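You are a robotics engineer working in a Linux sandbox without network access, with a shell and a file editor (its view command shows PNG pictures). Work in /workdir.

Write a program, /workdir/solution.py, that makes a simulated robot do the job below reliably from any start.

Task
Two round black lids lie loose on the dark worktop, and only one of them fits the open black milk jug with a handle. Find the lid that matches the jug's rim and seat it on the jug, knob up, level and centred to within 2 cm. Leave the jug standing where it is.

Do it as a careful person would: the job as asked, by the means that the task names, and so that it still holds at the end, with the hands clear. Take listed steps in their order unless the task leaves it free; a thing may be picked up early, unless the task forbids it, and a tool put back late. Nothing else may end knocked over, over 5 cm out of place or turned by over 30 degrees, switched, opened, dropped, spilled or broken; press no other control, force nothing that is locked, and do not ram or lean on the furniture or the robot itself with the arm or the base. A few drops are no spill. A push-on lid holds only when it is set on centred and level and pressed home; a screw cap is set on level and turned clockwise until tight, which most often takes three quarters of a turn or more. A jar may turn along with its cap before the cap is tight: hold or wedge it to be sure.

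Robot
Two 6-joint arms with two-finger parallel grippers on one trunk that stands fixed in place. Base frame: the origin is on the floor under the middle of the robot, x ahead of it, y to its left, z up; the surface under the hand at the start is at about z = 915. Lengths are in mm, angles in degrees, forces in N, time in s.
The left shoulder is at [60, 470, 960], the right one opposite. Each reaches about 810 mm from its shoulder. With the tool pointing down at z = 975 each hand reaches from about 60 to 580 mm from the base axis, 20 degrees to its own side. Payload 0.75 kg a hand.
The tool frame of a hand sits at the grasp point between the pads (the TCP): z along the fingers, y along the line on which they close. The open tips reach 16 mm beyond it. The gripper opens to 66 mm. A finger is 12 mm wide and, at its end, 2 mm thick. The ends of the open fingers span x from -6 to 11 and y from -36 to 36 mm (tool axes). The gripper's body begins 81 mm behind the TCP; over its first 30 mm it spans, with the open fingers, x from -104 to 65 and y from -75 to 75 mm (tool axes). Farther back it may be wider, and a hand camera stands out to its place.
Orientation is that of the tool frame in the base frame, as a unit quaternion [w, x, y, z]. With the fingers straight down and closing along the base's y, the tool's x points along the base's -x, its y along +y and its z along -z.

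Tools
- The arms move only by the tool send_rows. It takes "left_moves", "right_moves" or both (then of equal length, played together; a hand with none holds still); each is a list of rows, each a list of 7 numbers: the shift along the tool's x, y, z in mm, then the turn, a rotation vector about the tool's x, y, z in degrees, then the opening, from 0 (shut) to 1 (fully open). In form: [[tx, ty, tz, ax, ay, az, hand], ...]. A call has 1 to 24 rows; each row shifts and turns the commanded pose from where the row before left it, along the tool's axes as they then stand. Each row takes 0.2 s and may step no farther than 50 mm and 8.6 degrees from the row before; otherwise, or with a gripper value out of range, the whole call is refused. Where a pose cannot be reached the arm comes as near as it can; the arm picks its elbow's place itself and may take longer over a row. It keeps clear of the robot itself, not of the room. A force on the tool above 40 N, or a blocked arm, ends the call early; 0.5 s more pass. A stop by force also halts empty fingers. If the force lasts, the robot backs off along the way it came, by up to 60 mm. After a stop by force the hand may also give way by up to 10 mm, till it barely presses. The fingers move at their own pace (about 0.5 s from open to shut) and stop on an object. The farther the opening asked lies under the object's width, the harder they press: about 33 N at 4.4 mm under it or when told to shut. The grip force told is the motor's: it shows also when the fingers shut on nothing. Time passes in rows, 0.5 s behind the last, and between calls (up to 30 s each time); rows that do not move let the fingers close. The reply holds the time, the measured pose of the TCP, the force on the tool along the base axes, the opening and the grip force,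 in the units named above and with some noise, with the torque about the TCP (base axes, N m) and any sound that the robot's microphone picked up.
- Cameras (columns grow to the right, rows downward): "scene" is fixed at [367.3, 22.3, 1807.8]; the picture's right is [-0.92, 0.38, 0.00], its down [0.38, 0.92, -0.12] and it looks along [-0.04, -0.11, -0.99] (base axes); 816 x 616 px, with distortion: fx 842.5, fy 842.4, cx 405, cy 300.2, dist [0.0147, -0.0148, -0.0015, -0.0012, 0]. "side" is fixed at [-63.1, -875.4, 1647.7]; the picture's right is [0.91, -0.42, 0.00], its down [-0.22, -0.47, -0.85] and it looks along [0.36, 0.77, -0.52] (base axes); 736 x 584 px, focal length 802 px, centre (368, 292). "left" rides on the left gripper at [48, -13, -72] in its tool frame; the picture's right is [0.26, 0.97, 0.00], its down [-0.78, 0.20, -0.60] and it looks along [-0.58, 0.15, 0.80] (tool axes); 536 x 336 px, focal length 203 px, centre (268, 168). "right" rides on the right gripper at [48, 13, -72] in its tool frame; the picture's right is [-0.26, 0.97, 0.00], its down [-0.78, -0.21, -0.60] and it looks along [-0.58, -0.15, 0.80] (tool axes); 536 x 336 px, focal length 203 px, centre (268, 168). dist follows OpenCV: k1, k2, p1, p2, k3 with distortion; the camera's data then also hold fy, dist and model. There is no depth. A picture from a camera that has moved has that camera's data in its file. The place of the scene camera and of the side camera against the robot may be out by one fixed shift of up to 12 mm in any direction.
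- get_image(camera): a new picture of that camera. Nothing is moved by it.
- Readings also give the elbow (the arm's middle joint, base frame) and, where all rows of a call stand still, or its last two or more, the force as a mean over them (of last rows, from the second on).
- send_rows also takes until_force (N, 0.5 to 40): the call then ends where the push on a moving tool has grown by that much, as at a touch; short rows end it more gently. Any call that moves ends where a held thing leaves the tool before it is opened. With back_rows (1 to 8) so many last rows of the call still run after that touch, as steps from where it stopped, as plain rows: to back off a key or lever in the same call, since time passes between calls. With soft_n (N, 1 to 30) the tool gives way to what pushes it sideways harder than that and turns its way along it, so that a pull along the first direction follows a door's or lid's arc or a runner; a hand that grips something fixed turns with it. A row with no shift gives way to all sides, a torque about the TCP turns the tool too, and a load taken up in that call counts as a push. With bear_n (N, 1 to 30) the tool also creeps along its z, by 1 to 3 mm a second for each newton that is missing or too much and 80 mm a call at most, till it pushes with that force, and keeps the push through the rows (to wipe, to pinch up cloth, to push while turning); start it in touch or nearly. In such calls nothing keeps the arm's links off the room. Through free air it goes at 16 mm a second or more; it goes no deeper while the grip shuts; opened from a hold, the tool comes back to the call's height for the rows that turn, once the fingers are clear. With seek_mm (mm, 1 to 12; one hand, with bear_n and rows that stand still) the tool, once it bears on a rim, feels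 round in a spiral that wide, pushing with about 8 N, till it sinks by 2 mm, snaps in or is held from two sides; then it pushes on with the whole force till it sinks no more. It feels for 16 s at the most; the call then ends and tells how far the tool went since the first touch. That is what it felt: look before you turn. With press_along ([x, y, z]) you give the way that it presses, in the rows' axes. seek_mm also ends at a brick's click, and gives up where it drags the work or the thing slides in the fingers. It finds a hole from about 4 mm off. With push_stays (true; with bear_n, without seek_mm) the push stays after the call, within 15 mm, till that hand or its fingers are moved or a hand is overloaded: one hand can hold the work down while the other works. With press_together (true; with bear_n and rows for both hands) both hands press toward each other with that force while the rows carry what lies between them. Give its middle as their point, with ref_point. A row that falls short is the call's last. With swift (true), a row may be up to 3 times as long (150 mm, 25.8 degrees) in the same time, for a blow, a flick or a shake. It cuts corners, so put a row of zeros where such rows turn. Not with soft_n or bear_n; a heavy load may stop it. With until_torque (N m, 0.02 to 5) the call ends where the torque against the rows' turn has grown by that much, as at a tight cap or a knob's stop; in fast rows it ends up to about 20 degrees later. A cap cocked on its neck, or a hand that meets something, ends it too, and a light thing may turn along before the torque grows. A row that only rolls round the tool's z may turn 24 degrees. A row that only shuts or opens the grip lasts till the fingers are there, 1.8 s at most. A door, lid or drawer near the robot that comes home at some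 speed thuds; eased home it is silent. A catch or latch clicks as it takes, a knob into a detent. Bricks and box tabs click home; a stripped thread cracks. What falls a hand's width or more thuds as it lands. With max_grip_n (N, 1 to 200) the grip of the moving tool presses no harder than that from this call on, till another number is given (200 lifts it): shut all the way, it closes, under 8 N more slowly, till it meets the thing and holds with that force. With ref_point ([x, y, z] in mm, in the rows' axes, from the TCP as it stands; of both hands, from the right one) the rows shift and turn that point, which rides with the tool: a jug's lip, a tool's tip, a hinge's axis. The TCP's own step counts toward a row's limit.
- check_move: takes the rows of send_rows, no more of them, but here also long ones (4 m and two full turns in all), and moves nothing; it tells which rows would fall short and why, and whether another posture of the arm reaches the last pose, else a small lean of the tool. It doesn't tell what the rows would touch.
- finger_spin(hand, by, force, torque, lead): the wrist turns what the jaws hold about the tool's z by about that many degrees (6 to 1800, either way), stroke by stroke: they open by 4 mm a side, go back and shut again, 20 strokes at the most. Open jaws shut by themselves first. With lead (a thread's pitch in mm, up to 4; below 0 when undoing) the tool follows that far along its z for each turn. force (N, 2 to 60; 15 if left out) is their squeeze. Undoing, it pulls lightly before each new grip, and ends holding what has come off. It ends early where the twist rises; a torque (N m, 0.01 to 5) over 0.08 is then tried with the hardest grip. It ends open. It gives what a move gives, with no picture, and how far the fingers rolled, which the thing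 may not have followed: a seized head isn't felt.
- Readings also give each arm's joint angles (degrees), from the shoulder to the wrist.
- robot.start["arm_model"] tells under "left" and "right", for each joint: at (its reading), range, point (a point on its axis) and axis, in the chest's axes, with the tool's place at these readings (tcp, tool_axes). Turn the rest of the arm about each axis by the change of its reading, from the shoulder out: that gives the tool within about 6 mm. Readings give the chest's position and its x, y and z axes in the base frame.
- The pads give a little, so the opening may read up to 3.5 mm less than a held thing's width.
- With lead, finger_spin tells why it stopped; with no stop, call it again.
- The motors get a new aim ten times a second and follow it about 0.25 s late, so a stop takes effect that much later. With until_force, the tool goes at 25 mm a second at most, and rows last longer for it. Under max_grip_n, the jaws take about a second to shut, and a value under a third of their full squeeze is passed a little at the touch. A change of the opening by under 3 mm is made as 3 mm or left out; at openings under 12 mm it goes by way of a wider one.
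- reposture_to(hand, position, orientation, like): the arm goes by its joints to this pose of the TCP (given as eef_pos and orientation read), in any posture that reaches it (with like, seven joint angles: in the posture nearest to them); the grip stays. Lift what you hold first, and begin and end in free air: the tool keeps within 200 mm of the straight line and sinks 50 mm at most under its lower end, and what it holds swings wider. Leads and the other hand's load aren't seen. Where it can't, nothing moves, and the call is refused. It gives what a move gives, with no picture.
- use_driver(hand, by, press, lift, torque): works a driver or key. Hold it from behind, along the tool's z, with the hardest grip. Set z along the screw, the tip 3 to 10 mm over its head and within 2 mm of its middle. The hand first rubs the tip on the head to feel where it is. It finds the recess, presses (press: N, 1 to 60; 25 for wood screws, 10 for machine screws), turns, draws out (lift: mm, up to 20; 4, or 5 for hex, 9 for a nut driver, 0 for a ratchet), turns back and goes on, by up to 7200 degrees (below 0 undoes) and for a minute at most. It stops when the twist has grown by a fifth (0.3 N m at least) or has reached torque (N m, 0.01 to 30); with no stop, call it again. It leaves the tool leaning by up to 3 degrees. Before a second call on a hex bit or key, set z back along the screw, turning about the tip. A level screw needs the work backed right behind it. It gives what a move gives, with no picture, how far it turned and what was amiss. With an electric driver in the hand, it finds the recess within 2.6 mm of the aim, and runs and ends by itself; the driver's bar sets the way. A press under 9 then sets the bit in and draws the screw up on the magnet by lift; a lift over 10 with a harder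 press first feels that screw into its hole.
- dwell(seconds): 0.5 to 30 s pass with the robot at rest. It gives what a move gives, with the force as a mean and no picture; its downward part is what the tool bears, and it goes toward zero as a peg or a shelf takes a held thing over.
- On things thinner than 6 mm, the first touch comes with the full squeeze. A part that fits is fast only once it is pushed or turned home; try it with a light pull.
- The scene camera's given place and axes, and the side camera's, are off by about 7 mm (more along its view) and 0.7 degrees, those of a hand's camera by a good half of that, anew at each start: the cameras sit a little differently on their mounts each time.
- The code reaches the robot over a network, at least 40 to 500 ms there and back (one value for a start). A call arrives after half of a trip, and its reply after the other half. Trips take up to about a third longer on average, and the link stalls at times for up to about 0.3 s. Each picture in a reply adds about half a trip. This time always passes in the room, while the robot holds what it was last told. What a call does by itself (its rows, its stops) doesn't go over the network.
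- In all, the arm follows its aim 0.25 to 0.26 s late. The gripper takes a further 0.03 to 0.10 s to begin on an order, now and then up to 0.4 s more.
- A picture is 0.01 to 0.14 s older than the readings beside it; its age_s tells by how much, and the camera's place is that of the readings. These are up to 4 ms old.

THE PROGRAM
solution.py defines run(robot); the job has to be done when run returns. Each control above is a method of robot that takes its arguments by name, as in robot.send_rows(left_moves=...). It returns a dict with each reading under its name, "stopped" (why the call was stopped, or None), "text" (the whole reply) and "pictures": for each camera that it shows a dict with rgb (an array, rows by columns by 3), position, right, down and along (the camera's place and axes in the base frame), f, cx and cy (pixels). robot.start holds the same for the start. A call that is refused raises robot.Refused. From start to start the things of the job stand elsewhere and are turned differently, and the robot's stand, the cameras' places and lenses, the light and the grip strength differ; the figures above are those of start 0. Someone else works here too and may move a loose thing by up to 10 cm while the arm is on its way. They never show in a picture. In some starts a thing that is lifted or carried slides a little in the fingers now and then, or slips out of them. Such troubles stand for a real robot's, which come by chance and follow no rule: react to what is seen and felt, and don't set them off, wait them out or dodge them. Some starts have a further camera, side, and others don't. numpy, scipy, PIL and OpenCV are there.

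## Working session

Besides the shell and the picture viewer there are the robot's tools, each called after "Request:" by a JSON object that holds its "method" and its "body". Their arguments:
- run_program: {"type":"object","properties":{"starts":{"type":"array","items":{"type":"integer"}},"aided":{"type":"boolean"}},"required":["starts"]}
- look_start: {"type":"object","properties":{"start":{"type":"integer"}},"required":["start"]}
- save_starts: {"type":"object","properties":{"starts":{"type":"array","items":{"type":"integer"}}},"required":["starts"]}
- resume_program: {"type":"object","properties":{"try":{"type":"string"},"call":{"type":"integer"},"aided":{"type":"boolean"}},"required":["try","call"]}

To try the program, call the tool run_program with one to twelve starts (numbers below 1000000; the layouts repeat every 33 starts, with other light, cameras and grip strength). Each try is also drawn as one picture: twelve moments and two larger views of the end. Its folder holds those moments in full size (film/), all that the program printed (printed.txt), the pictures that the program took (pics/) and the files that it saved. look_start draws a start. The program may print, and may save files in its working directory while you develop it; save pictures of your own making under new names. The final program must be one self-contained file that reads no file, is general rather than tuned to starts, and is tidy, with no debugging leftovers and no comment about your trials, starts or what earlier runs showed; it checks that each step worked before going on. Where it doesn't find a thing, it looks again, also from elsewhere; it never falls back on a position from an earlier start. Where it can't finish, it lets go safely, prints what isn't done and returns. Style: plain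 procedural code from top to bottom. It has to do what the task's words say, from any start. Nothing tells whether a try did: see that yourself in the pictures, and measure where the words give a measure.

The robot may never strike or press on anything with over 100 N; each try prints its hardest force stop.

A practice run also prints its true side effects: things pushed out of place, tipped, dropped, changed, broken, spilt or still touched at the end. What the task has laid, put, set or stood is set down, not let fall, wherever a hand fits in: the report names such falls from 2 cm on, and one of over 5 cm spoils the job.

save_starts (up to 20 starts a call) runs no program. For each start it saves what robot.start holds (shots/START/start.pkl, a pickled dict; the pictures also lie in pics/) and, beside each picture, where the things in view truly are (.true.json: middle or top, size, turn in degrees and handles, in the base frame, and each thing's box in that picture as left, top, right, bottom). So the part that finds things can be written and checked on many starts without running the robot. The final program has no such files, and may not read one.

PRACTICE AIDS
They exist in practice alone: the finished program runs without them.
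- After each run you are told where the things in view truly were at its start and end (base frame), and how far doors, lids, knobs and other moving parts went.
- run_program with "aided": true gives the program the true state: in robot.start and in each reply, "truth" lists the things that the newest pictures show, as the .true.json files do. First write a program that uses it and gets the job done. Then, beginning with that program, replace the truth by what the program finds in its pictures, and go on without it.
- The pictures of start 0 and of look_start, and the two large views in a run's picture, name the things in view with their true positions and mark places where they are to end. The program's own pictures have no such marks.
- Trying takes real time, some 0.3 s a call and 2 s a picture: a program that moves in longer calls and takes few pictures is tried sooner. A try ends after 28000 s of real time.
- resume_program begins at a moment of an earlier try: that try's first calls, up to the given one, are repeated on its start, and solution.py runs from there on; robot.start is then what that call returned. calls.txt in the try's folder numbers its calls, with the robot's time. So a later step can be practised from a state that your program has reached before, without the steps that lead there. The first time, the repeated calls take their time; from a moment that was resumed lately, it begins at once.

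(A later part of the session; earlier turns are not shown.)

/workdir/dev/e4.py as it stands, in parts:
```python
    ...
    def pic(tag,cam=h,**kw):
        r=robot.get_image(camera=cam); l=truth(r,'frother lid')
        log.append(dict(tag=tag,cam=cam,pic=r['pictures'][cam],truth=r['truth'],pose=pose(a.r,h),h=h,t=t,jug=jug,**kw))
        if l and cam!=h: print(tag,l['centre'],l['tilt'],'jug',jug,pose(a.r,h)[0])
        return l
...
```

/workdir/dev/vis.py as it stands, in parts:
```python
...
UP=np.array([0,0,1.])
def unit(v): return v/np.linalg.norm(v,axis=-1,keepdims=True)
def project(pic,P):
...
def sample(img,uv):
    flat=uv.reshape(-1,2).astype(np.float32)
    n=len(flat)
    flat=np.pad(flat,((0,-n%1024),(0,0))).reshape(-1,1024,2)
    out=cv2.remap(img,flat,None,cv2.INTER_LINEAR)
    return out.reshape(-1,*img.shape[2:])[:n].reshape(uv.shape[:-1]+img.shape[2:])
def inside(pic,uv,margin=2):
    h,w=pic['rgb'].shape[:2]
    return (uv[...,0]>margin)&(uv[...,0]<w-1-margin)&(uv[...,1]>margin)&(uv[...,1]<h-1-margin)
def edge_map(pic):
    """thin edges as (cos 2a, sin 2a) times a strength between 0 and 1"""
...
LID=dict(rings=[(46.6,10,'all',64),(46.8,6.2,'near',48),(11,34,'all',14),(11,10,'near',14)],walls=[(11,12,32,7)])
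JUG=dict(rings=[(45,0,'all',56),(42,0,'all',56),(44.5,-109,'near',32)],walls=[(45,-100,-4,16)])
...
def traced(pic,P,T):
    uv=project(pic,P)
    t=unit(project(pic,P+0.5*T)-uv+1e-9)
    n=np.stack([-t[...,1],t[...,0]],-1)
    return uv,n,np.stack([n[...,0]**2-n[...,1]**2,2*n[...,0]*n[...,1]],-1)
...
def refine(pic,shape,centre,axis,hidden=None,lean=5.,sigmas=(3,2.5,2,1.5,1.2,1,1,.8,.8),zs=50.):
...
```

View /tmp/a.png

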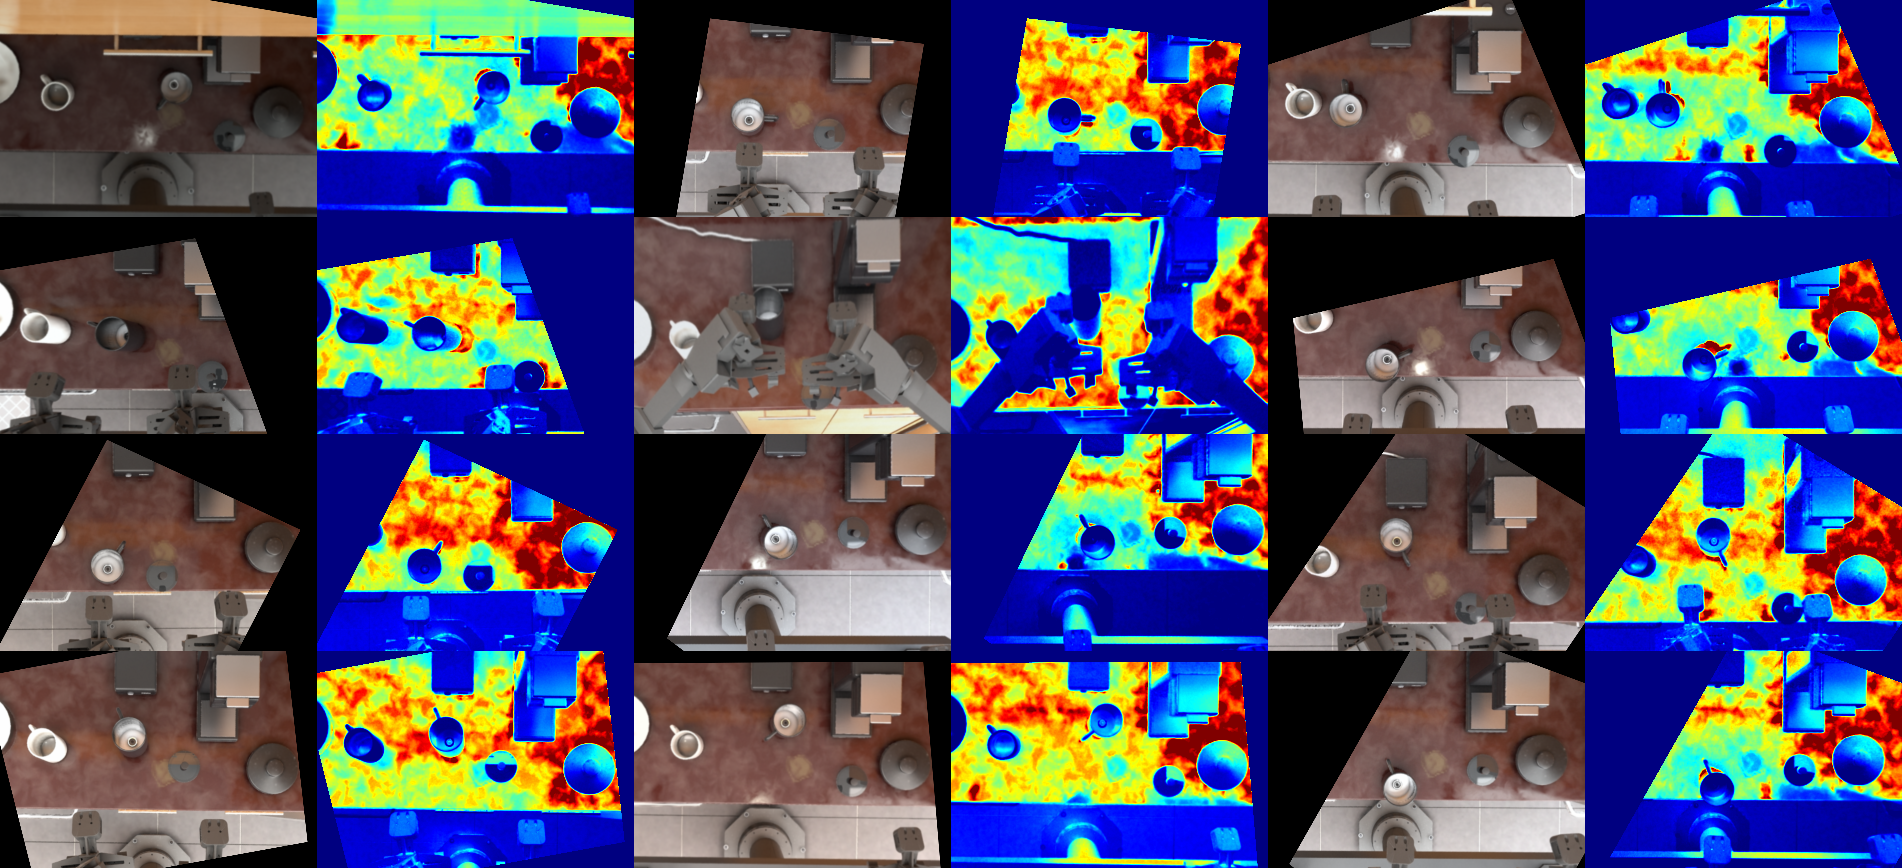

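```bash
cd /workdir; cat >> dev/vis.py <<'E'
BIG=dict(rings=[(71,21,'all',80),(22,39,'all',24)],walls=[])
def redness(pic):
    if 'red' not in pic:
        im=cv2.GaussianBlur(pic['rgb'].astype(np.float32),(0,0),1.2)
        pic['red']=(im[...,0]-im[...,1])/(im.sum(2)+15)
    return pic['red']
def circle(r,n=36):
    t=np.arange(n)*2*np.pi/n
    return np.stack([r*np.cos(t),r*np.sin(t),0*t],-1)
def search(pic,shape,z,tries=14):
    grid=np.stack(np.meshgrid(np.arange(240,800,3.),np.arange(-540,420,3.),[z],indexing='ij'),-1)[:,:,0]
    r,h=shape['rings'][0][:2]
    rel=circle(r,32)+h*UP
    uv,n,o=traced(pic,grid[:,:,None]+rel,np.cross(UP,unit(rel)))
    e=sample(cv2.GaussianBlur(edge_map(pic),(0,0),1.5)*3.7,uv)
    ok=inside(pic,uv)
    score=(np.clip((e*o).sum(-1),0,1)*ok).sum(-1)/(ok.sum(-1)+6)
    peaks=np.argwhere(score==ndimage.maximum_filter(score,5))
    peaks=sorted(peaks,key=lambda k:-score[tuple(k)])[:tries]
    out=[]
    for k in peaks:
        f=refine(pic,shape,grid[tuple(k)],UP,lean=.3,zs=15.,sigmas=(2,1.5,1.2,1,1,.8))
        top=f[0]+h*UP; eye=pic['position']
        c=eye+(top-eye)*(z+h-eye[2])/(top[2]-eye[2])-h*UP
        uv=project(pic,top+np.vstack([circle(r*.5),circle(r*.8)])); uo=project(pic,top+circle(r+9))
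        uv,uo=uv[inside(pic,uv)],uo[inside(pic,uo)]
        if len(uv)<15 or len(uo)<10: continue
        lum=pic['rgb'].mean(2).astype(np.float32)
        out.append(dict(c=c,dz=f[0][2]-z,s=f[2],n=f[3],rin=np.median(sample(redness(pic),uv)),rout=np.percentile(sample(redness(pic),uo),70),lin=np.median(sample(lum,uv))/np.median(sample(lum,uo))))
    return sorted(out,key=lambda f:-f['s']*f['n']/(f['n']+20))
E
cat > dev/tr.py <<'E'
import json,glob,numpy as np
def true(i):
    T={}
    for f in glob.glob(f'/workdir/shots/{i%33}/pics/*.true.json')+glob.glob(f'/workdir/shots/{i%33+33}/pics/*.true.json'):
        for t in json.load(open(f))['things']: T[t['name']]=t
    j=T['frother jug']; a=np.radians(j['yaw'])
    jug=np.array(j['centre'][:2])-21*np.array([np.cos(a),np.sin(a)])
    sh=None
    for n,p in (('used mug',(473,291)),('blender lid',(410,-360)),('capsule lid',(578,-200)),('dishwasher rinse button',(298,310))):
        if n in T: sh=np.array(T[n]['centre'][:2])-p
    return dict(lid=np.array(T['frother lid']['centre'][:2]),jug=jug,yaw=j['yaw'],shift=sh,big=sh+(410,-360))
E
cat > /tmp/t.py <<'E'
import sys,os,time; sys.path.insert(0,'dev')
from kin import *; from vis import *; from tr import true
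from multiprocessing import Pool
def job(i):
    cv2.setNumThreads(1)
    s=pickle.load(open(f'shots/{i}/start.pkl','rb')); pic=s['pictures']['scene']
    return i,{n:search(pic,sh,z) for n,sh,z in (('lid',LID,915),('jug',JUG,1025),('big',BIG,915))}
t0=time.time()
R=Pool(2).map(job,sorted(map(int,os.listdir('shots')))); print(time.time()-t0)
pickle.dump(R,open('/tmp/R.pkl','wb'))
for n in ('lid','jug','big'):
    good=[];bad=[];miss=[]
    for i,r in R:
        T=true(i); g=[f for f in r[n] if np.linalg.norm(f['c'][:2]-T[n])<35]; b=[f for f in r[n] if np.linalg.norm(f['c'][:2]-T[n])>=35]
        if g: f=g[0]; good.append([f['s'],f['dz'],f['rin'],f['rout'],f['lin'],np.linalg.norm(f['c'][:2]-T[n]),f['n']])
        else: miss.append(i)
        if b and (not g or b[0]['s']>g[0]['s']-.05) and n!='big': print(n,i,'%.2f'%(g[0]['s'] if g else 0),'vs',{k:np.round(v,2) for k,v in b[0].items()},[k for k in ('lid','jug','big') if np.linalg.norm(b[0]['c'][:2]-T[k])<70])
    print(n,'miss',miss); print(np.percentile(good,[0,5,50,95,100],axis=0))
E
python3 /tmp/t.py | sed 's/np.float[0-9]*//g; s/np.int64//g; s/array//g' | cut -c1-200 | tail -50
```

```text
81.86439418792725
lid 2 0.56 vs {'c': ([590.29, -77.59, 915.  ]), 'dz': (-14.43), 's': (0.54), 'n': (118), 'rin': (0.02), 'rout': (0.11), 'lin': (2.54)} ['jug']
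lid 3 0.68 vs {'c': ([501.82, 114.91, 915.  ]), 'dz': (10.19), 's': (0.79), 'n': (78), 'rin': (0.01), 'rout': (0.1), 'lin': (2.31)} ['jug']
lid 4 0.54 vs {'c': ([516.11,   1.  , 915.  ]), 'dz': (9.52), 's': (0.57), 'n': (120), 'rin': (0.01), 'rout': (0.1), 'lin': (1.54)} ['jug']
lid 9 0.43 vs {'c': ([552.18,  79.44, 915.  ]), 'dz': (14.99), 's': (0.43), 'n': (120), 'rin': (0.02), 'rout': (0.13), 'lin': (2.46)} ['jug']
lid 12 0.54 vs {'c': ([521.65, 217.05, 915.  ]), 'dz': (20.17), 's': (0.61), 'n': (116), 'rin': (0.02), 'rout': (0.1), 'lin': (2.22)} ['jug']
lid 15 0.61 vs {'c': ([556.75, 291.88, 915.  ]), 'dz': (-20.96), 's': (0.62), 'n': (66), 'rin': (0.04), 'rout': (0.11), 'lin': (1.11)} []
lid 40 0.34 vs {'c': ([504.93, 120.34, 915.  ]), 'dz': (11.78), 's': (0.39), 'n': (120), 'rin': (-0.01), 'rout': (0.16), 'lin': (1.74)} ['jug']
lid 50 0.59 vs {'c': ([504.96,  46.89, 915.  ]), 'dz': (-21.73), 's': (0.59), 'n': (116), 'rin': (0.02), 'rout': (0.12), 'lin': (2.89)} ['jug']
lid 60 0.67 vs {'c': ([431.05,  81.59, 915.  ]), 'dz': (-10.09), 's': (0.62), 'n': (116), 'rin': (0.01), 'rout': (0.12), 'lin': (2.49)} ['jug']
lid 64 0.64 vs {'c': ([514.85,  57.89, 915.  ]), 'dz': (10.62), 's': (0.67), 'n': (98), 'rin': (0.03), 'rout': (0.1), 'lin': (2.52)} ['jug']
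lid 67 0.73 vs {'c': ([447.36, 144.57, 915.  ]), 'dz': (17.77), 's': (0.78), 'n': (96), 'rin': (0.02), 'rout': (0.11), 'lin': (2.42)} ['jug']
lid 68 0.62 vs {'c': ([596.45, -61.26, 915.  ]), 'dz': (12.15), 's': (0.62), 'n': (118), 'rin': (-0.0), 'rout': (0.1), 'lin': (2.43)} ['jug']
lid 70 0.55 vs {'c': ([509.23,   1.47, 915.  ]), 'dz': (0.97), 's': (0.52), 'n': (120), 'rin': (0.03), 'rout': (0.1), 'lin': (1.14)} ['jug']
lid 75 0.48 vs {'c': ([552.37, 107.55, 915.  ]), 'dz': (8.98), 's': (0.48), 'n': (120), 'rin': (0.0), 'rout': (0.12), 'lin': (2.35)} ['jug']
lid miss []
[[  0.34 -19.11  -0.02   0.09   0.9    0.23  78.  ]
 [  0.54  -9.31  -0.01   0.1    0.95   3.24 103.9 ]
 [  0.66   3.53   0.     0.12   1.1   12.19 118.  ]
 [  0.72  15.21   0.07   0.19   1.19  22.45 120.  ]
 [  0.74  18.12   0.09   0.2    1.22  25.95 120.  ]]
jug 10 0.49 vs {'c': ([ 481.11, -138.85, 1025.  ]), 'dz': (-25.83), 's': (0.5), 'n': (156), 'rin': (0.02), 'rout': (0.13), 'lin': (1.08)} ['lid']
jug 39 0.53 vs {'c': ([ 558.51, -119.2 , 1025.  ]), 'dz': (-35.5), 's': (0.5), 'n': (154), 'rin': (0.0), 'rout': (0.11), 'lin': (1.05)} ['lid']
jug 43 0.47 vs {'c': ([ 504.01, -122.88, 1025.  ]), 'dz': (-17.0), 's': (0.56), 'n': (156), 'rin': (0.0), 'rout': (0.14), 'lin': (1.1)} ['lid']
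jug 72 0.50 vs {'c': ([ 538.16, -119.76, 1025.  ]), 'dz': (-23.44), 's': (0.53), 'n': (150), 'rin': (0.0), 'rout': (0.13), 'lin': (1.08)} ['lid']
jug miss []
[[  0.38 -28.14  -0.02   0.05   1.03   0.69 112.  ]
 [  0.46 -20.02  -0.01   0.1    1.19   2.5  115.8 ]
 [  0.54  -9.2    0.02   0.12   2.12  11.57 158.  ]
 [  0.62   3.09   0.04   0.16   2.66  20.8  160.  ]
 [  0.71   7.43   0.04   0.2    2.99  27.46 160.  ]]
big miss [1, 17, 25, 30, 34, 41, 44, 45, 54, 61, 62, 69, 74, 79]
[[  0.22  -3.4   -0.01   0.1    0.93   1.33  23.  ]
 [  0.47   6.15   0.01   0.14   1.12   2.21  42.5 ]
 [  0.61  23.91   0.04   0.21   1.32  13.75 104.  ]
 [  0.72  38.94   0.07   0.24   1.84  24.87 104.  ]
 [  0.8   49.13   0.07   0.24   2.96  28.39 104.  ]]
```

```bash
cd /workdir; ls; ls dev runs
```

```text
crop.py
dev
pics
reach.py
runs
sheet.py
shots
solution.py
start0
tab.py
dev:
e1.py
e2.py
e3.py
e4.py
fing.py
kin.py
lib.py
mont.py
servo.py
showlog.py
tr.py
vis.py

runs:
003_start0
004_start18
004_start5
005_start13
006_start46
006_start48
006_start57
```

```bash
cd /workdir; cat dev/kin.py; cat dev/servo.py; cat dev/e4.py
```

```text
import numpy as np, pickle, json
from scipy.spatial.transform import Rotation as Rot
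np.set_printoptions(precision=2,suppress=True,linewidth=200)
SH={'left':np.array([60,470,960.]),'right':np.array([60,-470,960.])}
L1,L2,L3=305.9,300.,200.
def pose(r,h):
    w,x,y,z=r[h+'_orientation']
    return np.array(r[h+'_eef_pos'],float),Rot.from_quat([x,y,z,w]).as_matrix()
def eul(s,a): return Rot.from_euler(s,a,degrees=True).as_matrix()
def toolR(az,t): return eul('ZY',[az,180-t])
def azim(h,p):
    d=np.array(p[:2])-SH[h][:2]; return np.degrees(np.arctan2(d[1],d[0]))
def ik(h,p,R):
    d=p-L3*R[:,2]-SH[h]
    e=np.arccos(np.clip((d@d-L1**2-L2**2)/(2*L1*L2),-1,1))
    a=np.arctan2(np.hypot(d[0],d[1]),d[2])-np.arctan2(L2*np.sin(e),L1+L2*np.cos(e))
    q=np.degrees([np.arctan2(d[1],d[0]),a,e])
    w=Rot.from_matrix(eul('ZY',[q[0],q[1]+q[2]]).T@R).as_euler('ZYZ',degrees=True)
    return np.r_[q,w]
def fk(h,q):
    Rf=eul('ZY',[q[0],q[1]+q[2]]); R=Rf@eul('ZYZ',q[3:])
    return SH[h]+L1*eul('ZY',q[:2])[:,2]+L2*Rf[:,2]+L3*R[:,2],R
def rows_to(p0,R0,p1,R1,g,step=30,ang=7):
    rv=Rot.from_matrix(R0.T@R1).as_rotvec(degrees=True)
    n=int(max(1,np.ceil(np.linalg.norm(p1-p0)/step),np.ceil(np.linalg.norm(rv)/ang)))
    rows=[];R=R0
    for k in range(n):
        rows.append([*map(float,R.T@(p1-p0)/n),*map(float,rv/n),float(g)])
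        R=R@Rot.from_rotvec(rv/n,degrees=True).as_matrix()
    return rows
def jac(h,q):
    p,R=fk(h,q); J=np.zeros((6,6))
    for j in range(6):
        d=np.zeros(6); d[j]=1e-3
        p1,R1=fk(h,q+d); J[:3,j]=(p1-p)/1000/np.radians(1e-3); J[3:,j]=Rot.from_matrix(R1@R.T).as_rotvec()/np.radians(1e-3)
    return J
def truth(r,name):
    for t in r['truth']:
        if t['name']==name: return t
class Arm: pass
def mkarm(robot,h):
    a=Arm(); a.robot=robot; a.h=h; a.r=robot.start; a.cmd=pose(a.r,h); a.g=1.; a.bias=np.array([0,.5,0,0,0,0.]); return a
def qnow(a): return ik(a.h,*pose(a.r,a.h))
def send(a,poses,step=30,ang=7,**kw):
    rows=[]
    for p,R in poses:
        rows+=rows_to(*a.cmd,p,R,a.g,step,ang); a.cmd=(p,R)
    for k in range(0,len(rows),24):
        a.r=a.robot.send_rows(**{a.h+'_moves':rows[k:k+24]},**kw)
        if a.r['stopped']:
            print('STOP',a.r['stopped']); a.cmd=pose(a.r,a.h); break
def up(q,d): return q-np.array([0,d,0,0,0,0])
def settle(a,p,R,tol=1.0,n=6,lift=True,tag=''):
    q=ik(a.h,np.array(p,float),R)
    qc=q+a.bias
    if lift: send(a,[fk(a.h,up(qc,3.5))])
    send(a,[fk(a.h,up(qc,.3))],step=12); qc=up(qc,.3)
    errs=[]
    for k in range(n):
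        e=q-qnow(a); d=pose(a.r,a.h)[0]-p; errs.append(d.round(1).tolist())
        if np.abs(d[:2]).max()<tol and abs(d[2])<2*tol or k==n-1: break
        qc=qc+e*0.8
        if e[1]<-0.3: send(a,[fk(a.h,up(qc,3.2)),fk(a.h,qc)],step=12)
        else: send(a,[fk(a.h,qc)])
    a.bias=qc-qnow(a)
    print(tag,'settle',errs,'bias',a.bias,'q',qnow(a))
def grip(a,g):
    a.g=g; a.r=a.robot.send_rows(**{a.h+'_moves':[[0,0,0,0,0,0,g]]})
def jog(a,dq,step=30,**kw):
    send(a,[fk(a.h,ik(a.h,*a.cmd)+np.array(dq))],step=step,**kw)
PLAN={(430,-129):('right',36),(486,-164):('right',36),(549,-215):('right',46),(425,-24):('left',41),(510,-82):('left',46),(524,-43):('left',56),(457,-104):('left',58),(459,-205):('right',62)}
def run(robot):
    s=robot.start
    lid=np.array(truth(s,'frother lid')['centre']); j=truth(s,'frother jug'); w=truth(s,'frother whisk')
    an=np.radians(j['yaw']); jug=np.array(w['centre'][:2]) if w else np.array(j['centre'][:2])-21*np.array([np.cos(an),np.sin(an)])
    h,t=PLAN[int(lid[0]),int(lid[1])]; o='left' if h=='right' else 'right'; sg=1 if h=='left' else -1
    a=mkarm(robot,h); b=mkarm(robot,o); log=[]
    send(b,[(np.array([200,-sg*400,1200.]),b.cmd[1])]); send(a,[(np.array([200,sg*400,1200.]),a.cmd[1])])
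    def pic(tag,cam=h,**kw):
        r=robot.get_image(camera=cam); l=truth(r,'frother lid')
        log.append(dict(tag=tag,cam=cam,pic=r['pictures'][cam],truth=r['truth'],pose=pose(a.r,h),h=h,t=t,jug=jug,**kw))
        if l and cam!=h: print(tag,l['centre'],l['tilt'],'jug',jug,pose(a.r,h)[0])
        return l
    pic('park','scene'); pic('park',h); pic('park',o)
    az=azim(h,jug); R=toolR(az,t); u=np.array([np.cos(np.radians(az)),np.sin(np.radians(az)),0])
    J=np.array([*jug,1052.]); qJ=ik(h,J,R); print('qJ',qJ)
    def at(dq,tag,back=0,**kw):
        q=ik(h,J-u*back,R)+np.array([*dq,0,0,0,0]); settle(a,*fk(h,q),tag=tag,**kw)
    send(a,[(np.array([330,sg*200,1200.]),R)])
    at((0,-3),'jug far',back=90,n=1); pic('jug far')
    at((0,-2),'jug near',back=30,n=1); pic('jug near')
    at((0,-1.8),'jug over',n=1); pic('jug over')
    jog(a,[3,0,0,0,0,0]); jog(a,[-3,0,0,0,0,0]); pic('jug over +')
    jog(a,[-3,0,0,0,0,0]); jog(a,[3,0,0,0,0,0]); pic('jug over -')
    at((0,-4),'back',back=110,n=1)
    RK=toolR(azim(h,lid)+sg*(15 if h=='left' else 0),t); K=np.array([lid[0],lid[1],946.]); z=RK[:,2]
    send(a,[(K-z*80+[0,0,110],RK)])
    settle(a,K-z*70+[0,0,25],RK,n=2); pic('lid far')
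    settle(a,K-z*25+[0,0,12],RK,n=3); pic('lid near')
    settle(a,K+[0,0,10],RK); pic('lid over')
    jog(a,[0,1.2,0,0,0,0],step=6); pic('lid down')
    grip(a,0); pic('shut'); pic('shut','scene')
    send(a,[(K+[0,0,60],RK),(K+[0,0,190]-z*30,RK)]); pic('lifted'); pic('lifted','scene')
    sw=np.degrees(105/np.linalg.norm(jug-SH[h][:2]))
    at((sg*sw,-2.5),'side',back=15,n=1); pic('side out'); pic('side out','scene')
    at((0,-2.5),'over',n=1); pic('high'); pic('high','scene')
    at((0,-1.6),'over'); pic('hover'); pic('hover','scene')
    azo=azim(o,jug); Ro=toolR(azo,55); 
    send(b,[(np.array([*jug,1035.])-Ro[:,2]*150,Ro)]); pic('observer',o)
    jog(a,[0,2.2,0,0,0,0],step=5); pic('down'); pic('down','scene'); pic('down',o)
    grip(a,.8); pic('open')
    p,R=a.cmd; send(a,[(p-R[:,2]*40+[0,0,25],R)]); pic('left'); pic('left','scene'); pic('left',o)
    pickle.dump(log,open('log.pkl','wb'))
```

```bash
cd /workdir; cat dev/vis.py; cat dev/fing.py; cat dev/tr.py
```

```text
import cv2, numpy as np
from scipy import ndimage
UP=np.array([0,0,1.])
def unit(v): return v/np.linalg.norm(v,axis=-1,keepdims=True)
def project(pic,P):
    d=np.asarray(P,float)-pic['position']
    z=np.maximum(d@pic['along'],1.0)
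    x,y=d@pic['right']/z,d@pic['down']/z
    if 'dist' in pic:
        k1,k2,p1,p2,k3=pic['dist']
        r2=np.minimum(x*x+y*y,1.5)
        k=1+r2*(k1+r2*(k2+r2*k3))
        x,y=x*k+2*p1*x*y+p2*(r2+2*x*x),y*k+p1*(r2+2*y*y)+2*p2*x*y
    return np.stack([pic['cx']+pic['f']*x,pic['cy']+pic.get('fy',pic['f'])*y],-1)-0.5
def sample(img,uv):
    flat=uv.reshape(-1,2).astype(np.float32)
    n=len(flat)
    flat=np.pad(flat,((0,-n%1024),(0,0))).reshape(-1,1024,2)
    out=cv2.remap(img,flat,None,cv2.INTER_LINEAR)
    return out.reshape(-1,*img.shape[2:])[:n].reshape(uv.shape[:-1]+img.shape[2:])
def inside(pic,uv,margin=2):
    h,w=pic['rgb'].shape[:2]
    return (uv[...,0]>margin)&(uv[...,0]<w-1-margin)&(uv[...,1]>margin)&(uv[...,1]<h-1-margin)
def edge_map(pic):
    """thin edges as (cos 2a, sin 2a) times a strength between 0 and 1"""
    if 'edges' in pic: return pic['edges']
    img=cv2.GaussianBlur(np.sqrt(pic['rgb'].astype(np.float32)/255+0.01),(0,0),0.9)
    r,g,b=cv2.split(img)
    img=cv2.merge([(r+g+b)/3,1.5*(r-g),0.7*(g-b)])
    gx,gy=cv2.Scharr(img,-1,1,0)/32,cv2.Scharr(img,-1,0,1)/32
    c,s=(gx*gx-gy*gy).sum(2),(2*gx*gy).sum(2)
    power=np.hypot(c,s)
    angle=np.arctan2(s,c)/2
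    v,u=np.indices(power.shape,dtype=np.float32)
    du,dv=np.cos(angle),np.sin(angle)
    ridge=(power>=cv2.remap(power,u+du,v+dv,cv2.INTER_LINEAR))&(power>=cv2.remap(power,u-du,v-dv,cv2.INTER_LINEAR))
    floor=max(8*np.percentile(power,35),0.004**2)
    pic['edges']=cv2.merge([c,s])*(ridge/(power+floor)/np.maximum(abs(du),abs(dv)))[...,None]
    return pic['edges']
LID=dict(rings=[(46.6,10,'all',64),(46.8,6.2,'near',48),(11,34,'all',14),(11,10,'near',14)],walls=[(11,12,32,7)])
JUG=dict(rings=[(45,0,'all',56),(42,0,'all',56),(44.5,-109,'near',32)],walls=[(45,-100,-4,16)])
def outline(shape,centre,axis,eye):
    """points and tangents, relative to centre"""
    view=eye-centre
    a=unit(view-axis*(view@axis)); b=np.cross(axis,a)
    dist=view@a
    pts,tan=[],[]
    for r,z,part,n in shape['rings']:
        t=(np.arange(n)+.5)*2*np.pi/n
        if part=='near': t=t[np.cos(t)*dist>r]
        c,s=np.cos(t)[:,None],np.sin(t)[:,None]
        pts.append(r*(c*a+s*b)+z*axis); tan.append(c*b-s*a)
    for r,z0,z1,n in shape['walls']:
        if dist>1.2*r:
            c=r/dist
            for s in (np.sqrt(1-c*c),-np.sqrt(1-c*c)):
                pts.append(r*(c*a+s*b)+np.linspace(z0,z1,n)[:,None]*axis); tan.append(np.tile(axis,(n,1)))
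    return np.vstack(pts),np.vstack(tan)
def traced(pic,P,T):
    uv=project(pic,P)
    t=unit(project(pic,P+0.5*T)-uv+1e-9)
    n=np.stack([-t[...,1],t[...,0]],-1)
    return uv,n,np.stack([n[...,0]**2-n[...,1]**2,2*n[...,0]*n[...,1]],-1)
def visible(pic,uv,hidden):
    ok=inside(pic,uv)
    if hidden is not None: ok&=sample(hidden,uv)<0.5
    return ok
def refine(pic,shape,centre,axis,hidden=None,lean=5.,sigmas=(3,2.5,2,1.5,1.2,1,1,.8,.8),zs=50.):
    edges=edge_map(pic); c0,a0=centre,axis
    d=np.arange(-6,6.01,.5)
    for sg in sigmas:
        rel,T=outline(shape,centre,axis,pic['position'])
        uv,n,o=traced(pic,centre+rel,T)
        ok=visible(pic,uv,hidden)
        if ok.sum()<20: return centre,axis,0.,0
        rel,uv,n,o=rel[ok],uv[ok],n[ok],o[ok]
        e=sample(edges,uv[:,None]+d[:,None]*n[:,None])
        mag=np.linalg.norm(e,axis=-1)
        prof=mag*np.clip((e*o[:,None]).sum(-1)/(mag+1e-6),0,1)**4
        w=prof*np.exp(-d*d/(2*sg*sg))*.5
        tot=w.sum(1); off=(w*d).sum(1)/(tot+1e-6); wt=tot/(tot+.25)
        moves=[np.tile(k,(len(rel),1)) for k in np.eye(3)]+[np.cross(k,rel)*np.pi/180 for k in np.eye(3)[:2]]
        J=np.stack([((project(pic,centre+rel+.2*m)-uv)*n).sum(1)/.2 for m in moves],1)
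        prior=np.array([1/50,1/50,1/zs,1/lean,1/lean])**2*sg*sg*4
        dev=np.r_[centre-c0,np.degrees(np.cross(a0,axis))[:2]]
        step=np.linalg.solve(J.T@(wt[:,None]*J)+np.diag(prior),J.T@(wt*off)-prior*dev)*1.3
        centre=centre+step[:3]; axis=unit(axis+np.cross([*np.radians(step[3:]),0],axis))
    return centre,axis,float(np.minimum(tot,1).mean()),int(ok.sum())
def locate(pic,shape,centre,axis,span,hidden=None,lean=5.,tries=6,zs=50.):
    """search round centre within span (x,y,z)"""
    mm=np.linalg.norm(centre-pic['position'])/pic['f']
    step=max(2*mm,(np.prod(2*np.array(span,float))/12000)**(1/3))
    axes=[np.arange(-(s//step),s//step+1)*step for s in span]
    grid=np.stack(np.meshgrid(*axes,indexing='ij'),-1)
    rel,T=outline(shape,centre,axis,pic['position'])
    uv,n,o=traced(pic,centre+grid[...,None,:]+rel[::2],T[::2])
    blur=max(1.2,.5*step/mm)
    e=sample(cv2.GaussianBlur(edge_map(pic),(0,0),blur)*blur*2.5,uv)
    ok=visible(pic,uv,hidden)
    score=(np.clip((e*o).sum(-1),0,1)*ok).sum(-1)/(ok.sum(-1)+10)
    peaks=np.argwhere(score==ndimage.maximum_filter(score,3))
    peaks=sorted(peaks,key=lambda k:-score[tuple(k)])[:tries]
    fits=[refine(pic,shape,c,axis,hidden,lean,zs=zs) for c in [centre]+[centre+grid[tuple(k)] for k in peaks]]
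    return max(fits,key=lambda f:f[2]*f[3]/(f[3]+20))
def cover(pic,centre,axis):
    rel,_=outline(dict(rings=[(48,10,'all',48),(48,5.5,'all',48),(41,0,'all',48),(12,34,'all',12)],walls=[]),centre,axis,pic['position'])
    m=np.zeros(pic['rgb'].shape[:2],np.float32)
    cv2.fillConvexPoly(m,cv2.convexHull(project(pic,centre+rel).round().astype(np.int32)),1)
    return cv2.dilate(m,np.ones((3,3)))
def draw(pic,fits,k=2):
    im=cv2.resize((255*(pic['rgb'][:,:,::-1]/255.)**.6).astype(np.uint8),None,fx=k,fy=k,interpolation=cv2.INTER_CUBIC)
    for shape,f,col in fits:
        rel,_=outline(shape,f[0],f[1],pic['position'])
        for u,v in (project(pic,f[0]+rel)+.5)*k-.5:
            if abs(u)<5000 and abs(v)<5000: cv2.circle(im,(int(u*16),int(v*16)),16,col,-1,cv2.LINE_AA,4)
    return im
BIG=dict(rings=[(71,21,'all',80),(22,39,'all',24)],walls=[])
def redness(pic):
    if 'red' not in pic:
        im=cv2.GaussianBlur(pic['rgb'].astype(np.float32),(0,0),1.2)
        pic['red']=(im[...,0]-im[...,1])/(im.sum(2)+15)
    return pic['red']
def circle(r,n=36):
    t=np.arange(n)*2*np.pi/n
    return np.stack([r*np.cos(t),r*np.sin(t),0*t],-1)
def search(pic,shape,z,tries=14):
    grid=np.stack(np.meshgrid(np.arange(240,800,3.),np.arange(-540,420,3.),[z],indexing='ij'),-1)[:,:,0]
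    r,h=shape['rings'][0][:2]
    rel=circle(r,32)+h*UP
    uv,n,o=traced(pic,grid[:,:,None]+rel,np.cross(UP,unit(rel)))
    e=sample(cv2.GaussianBlur(edge_map(pic),(0,0),1.5)*3.7,uv)
    ok=inside(pic,uv)
    score=(np.clip((e*o).sum(-1),0,1)*ok).sum(-1)/(ok.sum(-1)+6)
    peaks=np.argwhere(score==ndimage.maximum_filter(score,5))
    peaks=sorted(peaks,key=lambda k:-score[tuple(k)])[:tries]
    out=[]
    for k in peaks:
        f=refine(pic,shape,grid[tuple(k)],UP,lean=.3,zs=15.,sigmas=(2,1.5,1.2,1,1,.8))
        top=f[0]+h*UP; eye=pic['position']
        c=eye+(top-eye)*(z+h-eye[2])/(top[2]-eye[2])-h*UP
        uv=project(pic,top+np.vstack([circle(r*.5),circle(r*.8)])); uo=project(pic,top+circle(r+9))
        uv,uo=uv[inside(pic,uv)],uo[inside(pic,uo)]
        if len(uv)<15 or len(uo)<10: continue
        lum=pic['rgb'].mean(2).astype(np.float32)
        out.append(dict(c=c,dz=f[0][2]-z,s=f[2],n=f[3],rin=np.median(sample(redness(pic),uv)),rout=np.percentile(sample(redness(pic),uo),70),lin=np.median(sample(lum,uv))/np.median(sample(lum,uo))))
    return sorted(out,key=lambda f:-f['s']*f['n']/(f['n']+20))
import sys,time; sys.path.insert(0,'dev')
from kin import *; from vis import *
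from scipy.optimize import least_squares
def toolpic(s,h):
    p,R=pose(s,h); pic=s['pictures'][h]
    return dict(pic,position=R.T@(pic['position']-p),**{k:R.T@pic[k] for k in ('right','down','along')})
S=[pickle.load(open(f'shots/{i}/start.pkl','rb')) for i in sorted(map(int,__import__("os").listdir("shots")))]
P=[toolpic(s,h) for s in S for h in ('left','right')]
print(np.mean([p['position'] for p in P[::2]],0),np.std([p['position'] for p in P[::2]],0))
pic=P[0]
def bp(u,v,y):
    d=pic['along']+pic['right']*(u-267.5)/pic['f']+pic['down']*(v-167.5)/pic['f']
    return pic['position']+d*(y-pic['position'][1])/d[1]
for n,a,b in [('A',(205,116),(337,148)),('B',(205,137),(328,164)),('far',(112,320),(360,320)),('crease',(130,155),(415,212)),('W',(187,149),(344,182)),('Wfar',(108,305),(378,320)),('Wnear',(125,192),(410,250))]:
    print(n,bp(*a,-33),bp(*b,33))
for y in (40,45,50,55): print('sil',bp(100,130,-y),bp(450,214,y))
V=np.array([[6,33,16],[-6,33,16],[-16.5,33,-53],[19,33,-38],[0,33,-5],[-9,33,-54],[12,33,-43],[21,41,-38],[6,34,16.]])
V=np.array([[11.8, 29.8, 8.4], [2.6, 29.8, 8.4], [-19.0, 35.7, -53.3], [20.5, 35.8, -40.3], [5.9, 31.5, -7.1], [-10.6, 36.0, -53.3], [12.9, 35.6, -44.3], [20.6, 51.7, -36.4], [10.1, 30.0, 14.4]]); c0=np.array([48.4,0,-72.4]); V=c0+(V-c0)/.92
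SEG=[(0,1,8),(1,2,16),(0,3,10),(4,5,10),(4,6,10),(8,7,16)]
def pts(V):
    P=np.vstack([V[a]+(V[b]-V[a])*((np.arange(n)+.5)/n)[:,None]*(1 if n==8 else .85) for a,b,n in SEG]); T=np.vstack([np.tile(unit(V[b]-V[a]),(n,1)) for a,b,n in SEG])
    return np.vstack([P,P*[1,-1,1]]),np.vstack([T,T*[1,-1,1]])
d=np.arange(-6,6.01,.5)
def meas(pic,X,T,sg):
    uv,n,o=traced(pic,X,T); e=sample(edge_map(pic),uv[:,None]+d[:,None]*n[:,None]); mag=np.linalg.norm(e,axis=-1)
    w=mag*np.clip((e*o[:,None]).sum(-1)/(mag+1e-6),0,1)**4*np.exp(-d*d/(2*sg*sg))*.5
    tot=w.sum(1); return uv+n*((w*d).sum(1)/(tot+1e-6))[:,None],n,np.sqrt(tot/(tot+.25)),np.minimum(tot,1).mean()
g=np.arange(-9,9.1,.75); G=np.stack(np.meshgrid(g,g,g,indexing='ij'),-1).reshape(-1,3)
for rnd in range(1):
    X,T=pts(V); C=[]
    for pic in P:
        uv,n,o=traced(pic,G[:,None]+X[::2],T[::2]); e=sample(cv2.GaussianBlur(edge_map(pic),(0,0),2)*5,uv)
        C.append(G[np.clip((e*o).sum(-1),0,1).mean(1).argmax()])
    C=np.array(C)
    for sg in (3,2.5,2,1.5,1.2,1):
        M=[meas(p,pts(V)[0]+c,pts(V)[1],sg) for p,c in zip(P,C)]
        def res(v,c,p,m): return ((project(p,pts(v.reshape(-1,3))[0]+c)-m[0])*m[1]).sum(1)*m[2]
        C=np.array([least_squares(lambda c:res(V,c,p,m),c0,max_nfev=4).x for p,m,c0 in zip(P,M,C)])
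        V0=V.copy()
        V=least_squares(lambda v:np.concatenate([res(v,c,p,m) for p,m,c in zip(P,M,C)]+[(v-V0.ravel())*1.]),V.ravel(),max_nfev=4).x.reshape(-1,3)
        sh=C.mean(0)*[1,0,1]; V=V+sh; C-=sh
    print(np.mean([m[3] for m in M]),np.min([m[3] for m in M]),C[::2].mean(0),C[1::2].mean(0),C.std(0),np.abs(C).max(0))
print(V.round(1).tolist())
ims=[]
for k in (0,1,12,13,30,31):
    im=(255*(P[k]['rgb'][:,:,::-1]/255.)**.6).astype(np.uint8).copy()
    for u,v in project(P[k],pts(V)[0]+C[k]): cv2.circle(im,(int(u*16),int(v*16)),14,(0,255,0),-1,cv2.LINE_AA,4)
    ims.append(im[80:])
cv2.imwrite('/tmp/a.png',np.vstack([np.hstack(ims[:3]),np.hstack(ims[3:])]))
import json,glob,numpy as np
def true(i):
    T={}
    for f in glob.glob(f'/workdir/shots/{i%33}/pics/*.true.json')+glob.glob(f'/workdir/shots/{i%33+33}/pics/*.true.json'):
        for t in json.load(open(f))['things']: T[t['name']]=t
    j=T['frother jug']; a=np.radians(j['yaw'])
    jug=np.array(j['centre'][:2])-21*np.array([np.cos(a),np.sin(a)])
    sh=None
    for n,p in (('used mug',(473,291)),('blender lid',(410,-360)),('capsule lid',(578,-200)),('dishwasher rinse button',(298,310))):
        if n in T: sh=np.array(T[n]['centre'][:2])-p
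    return dict(lid=np.array(T['frother lid']['centre'][:2]),jug=jug,yaw=j['yaw'],shift=sh,big=sh+(410,-360))
```

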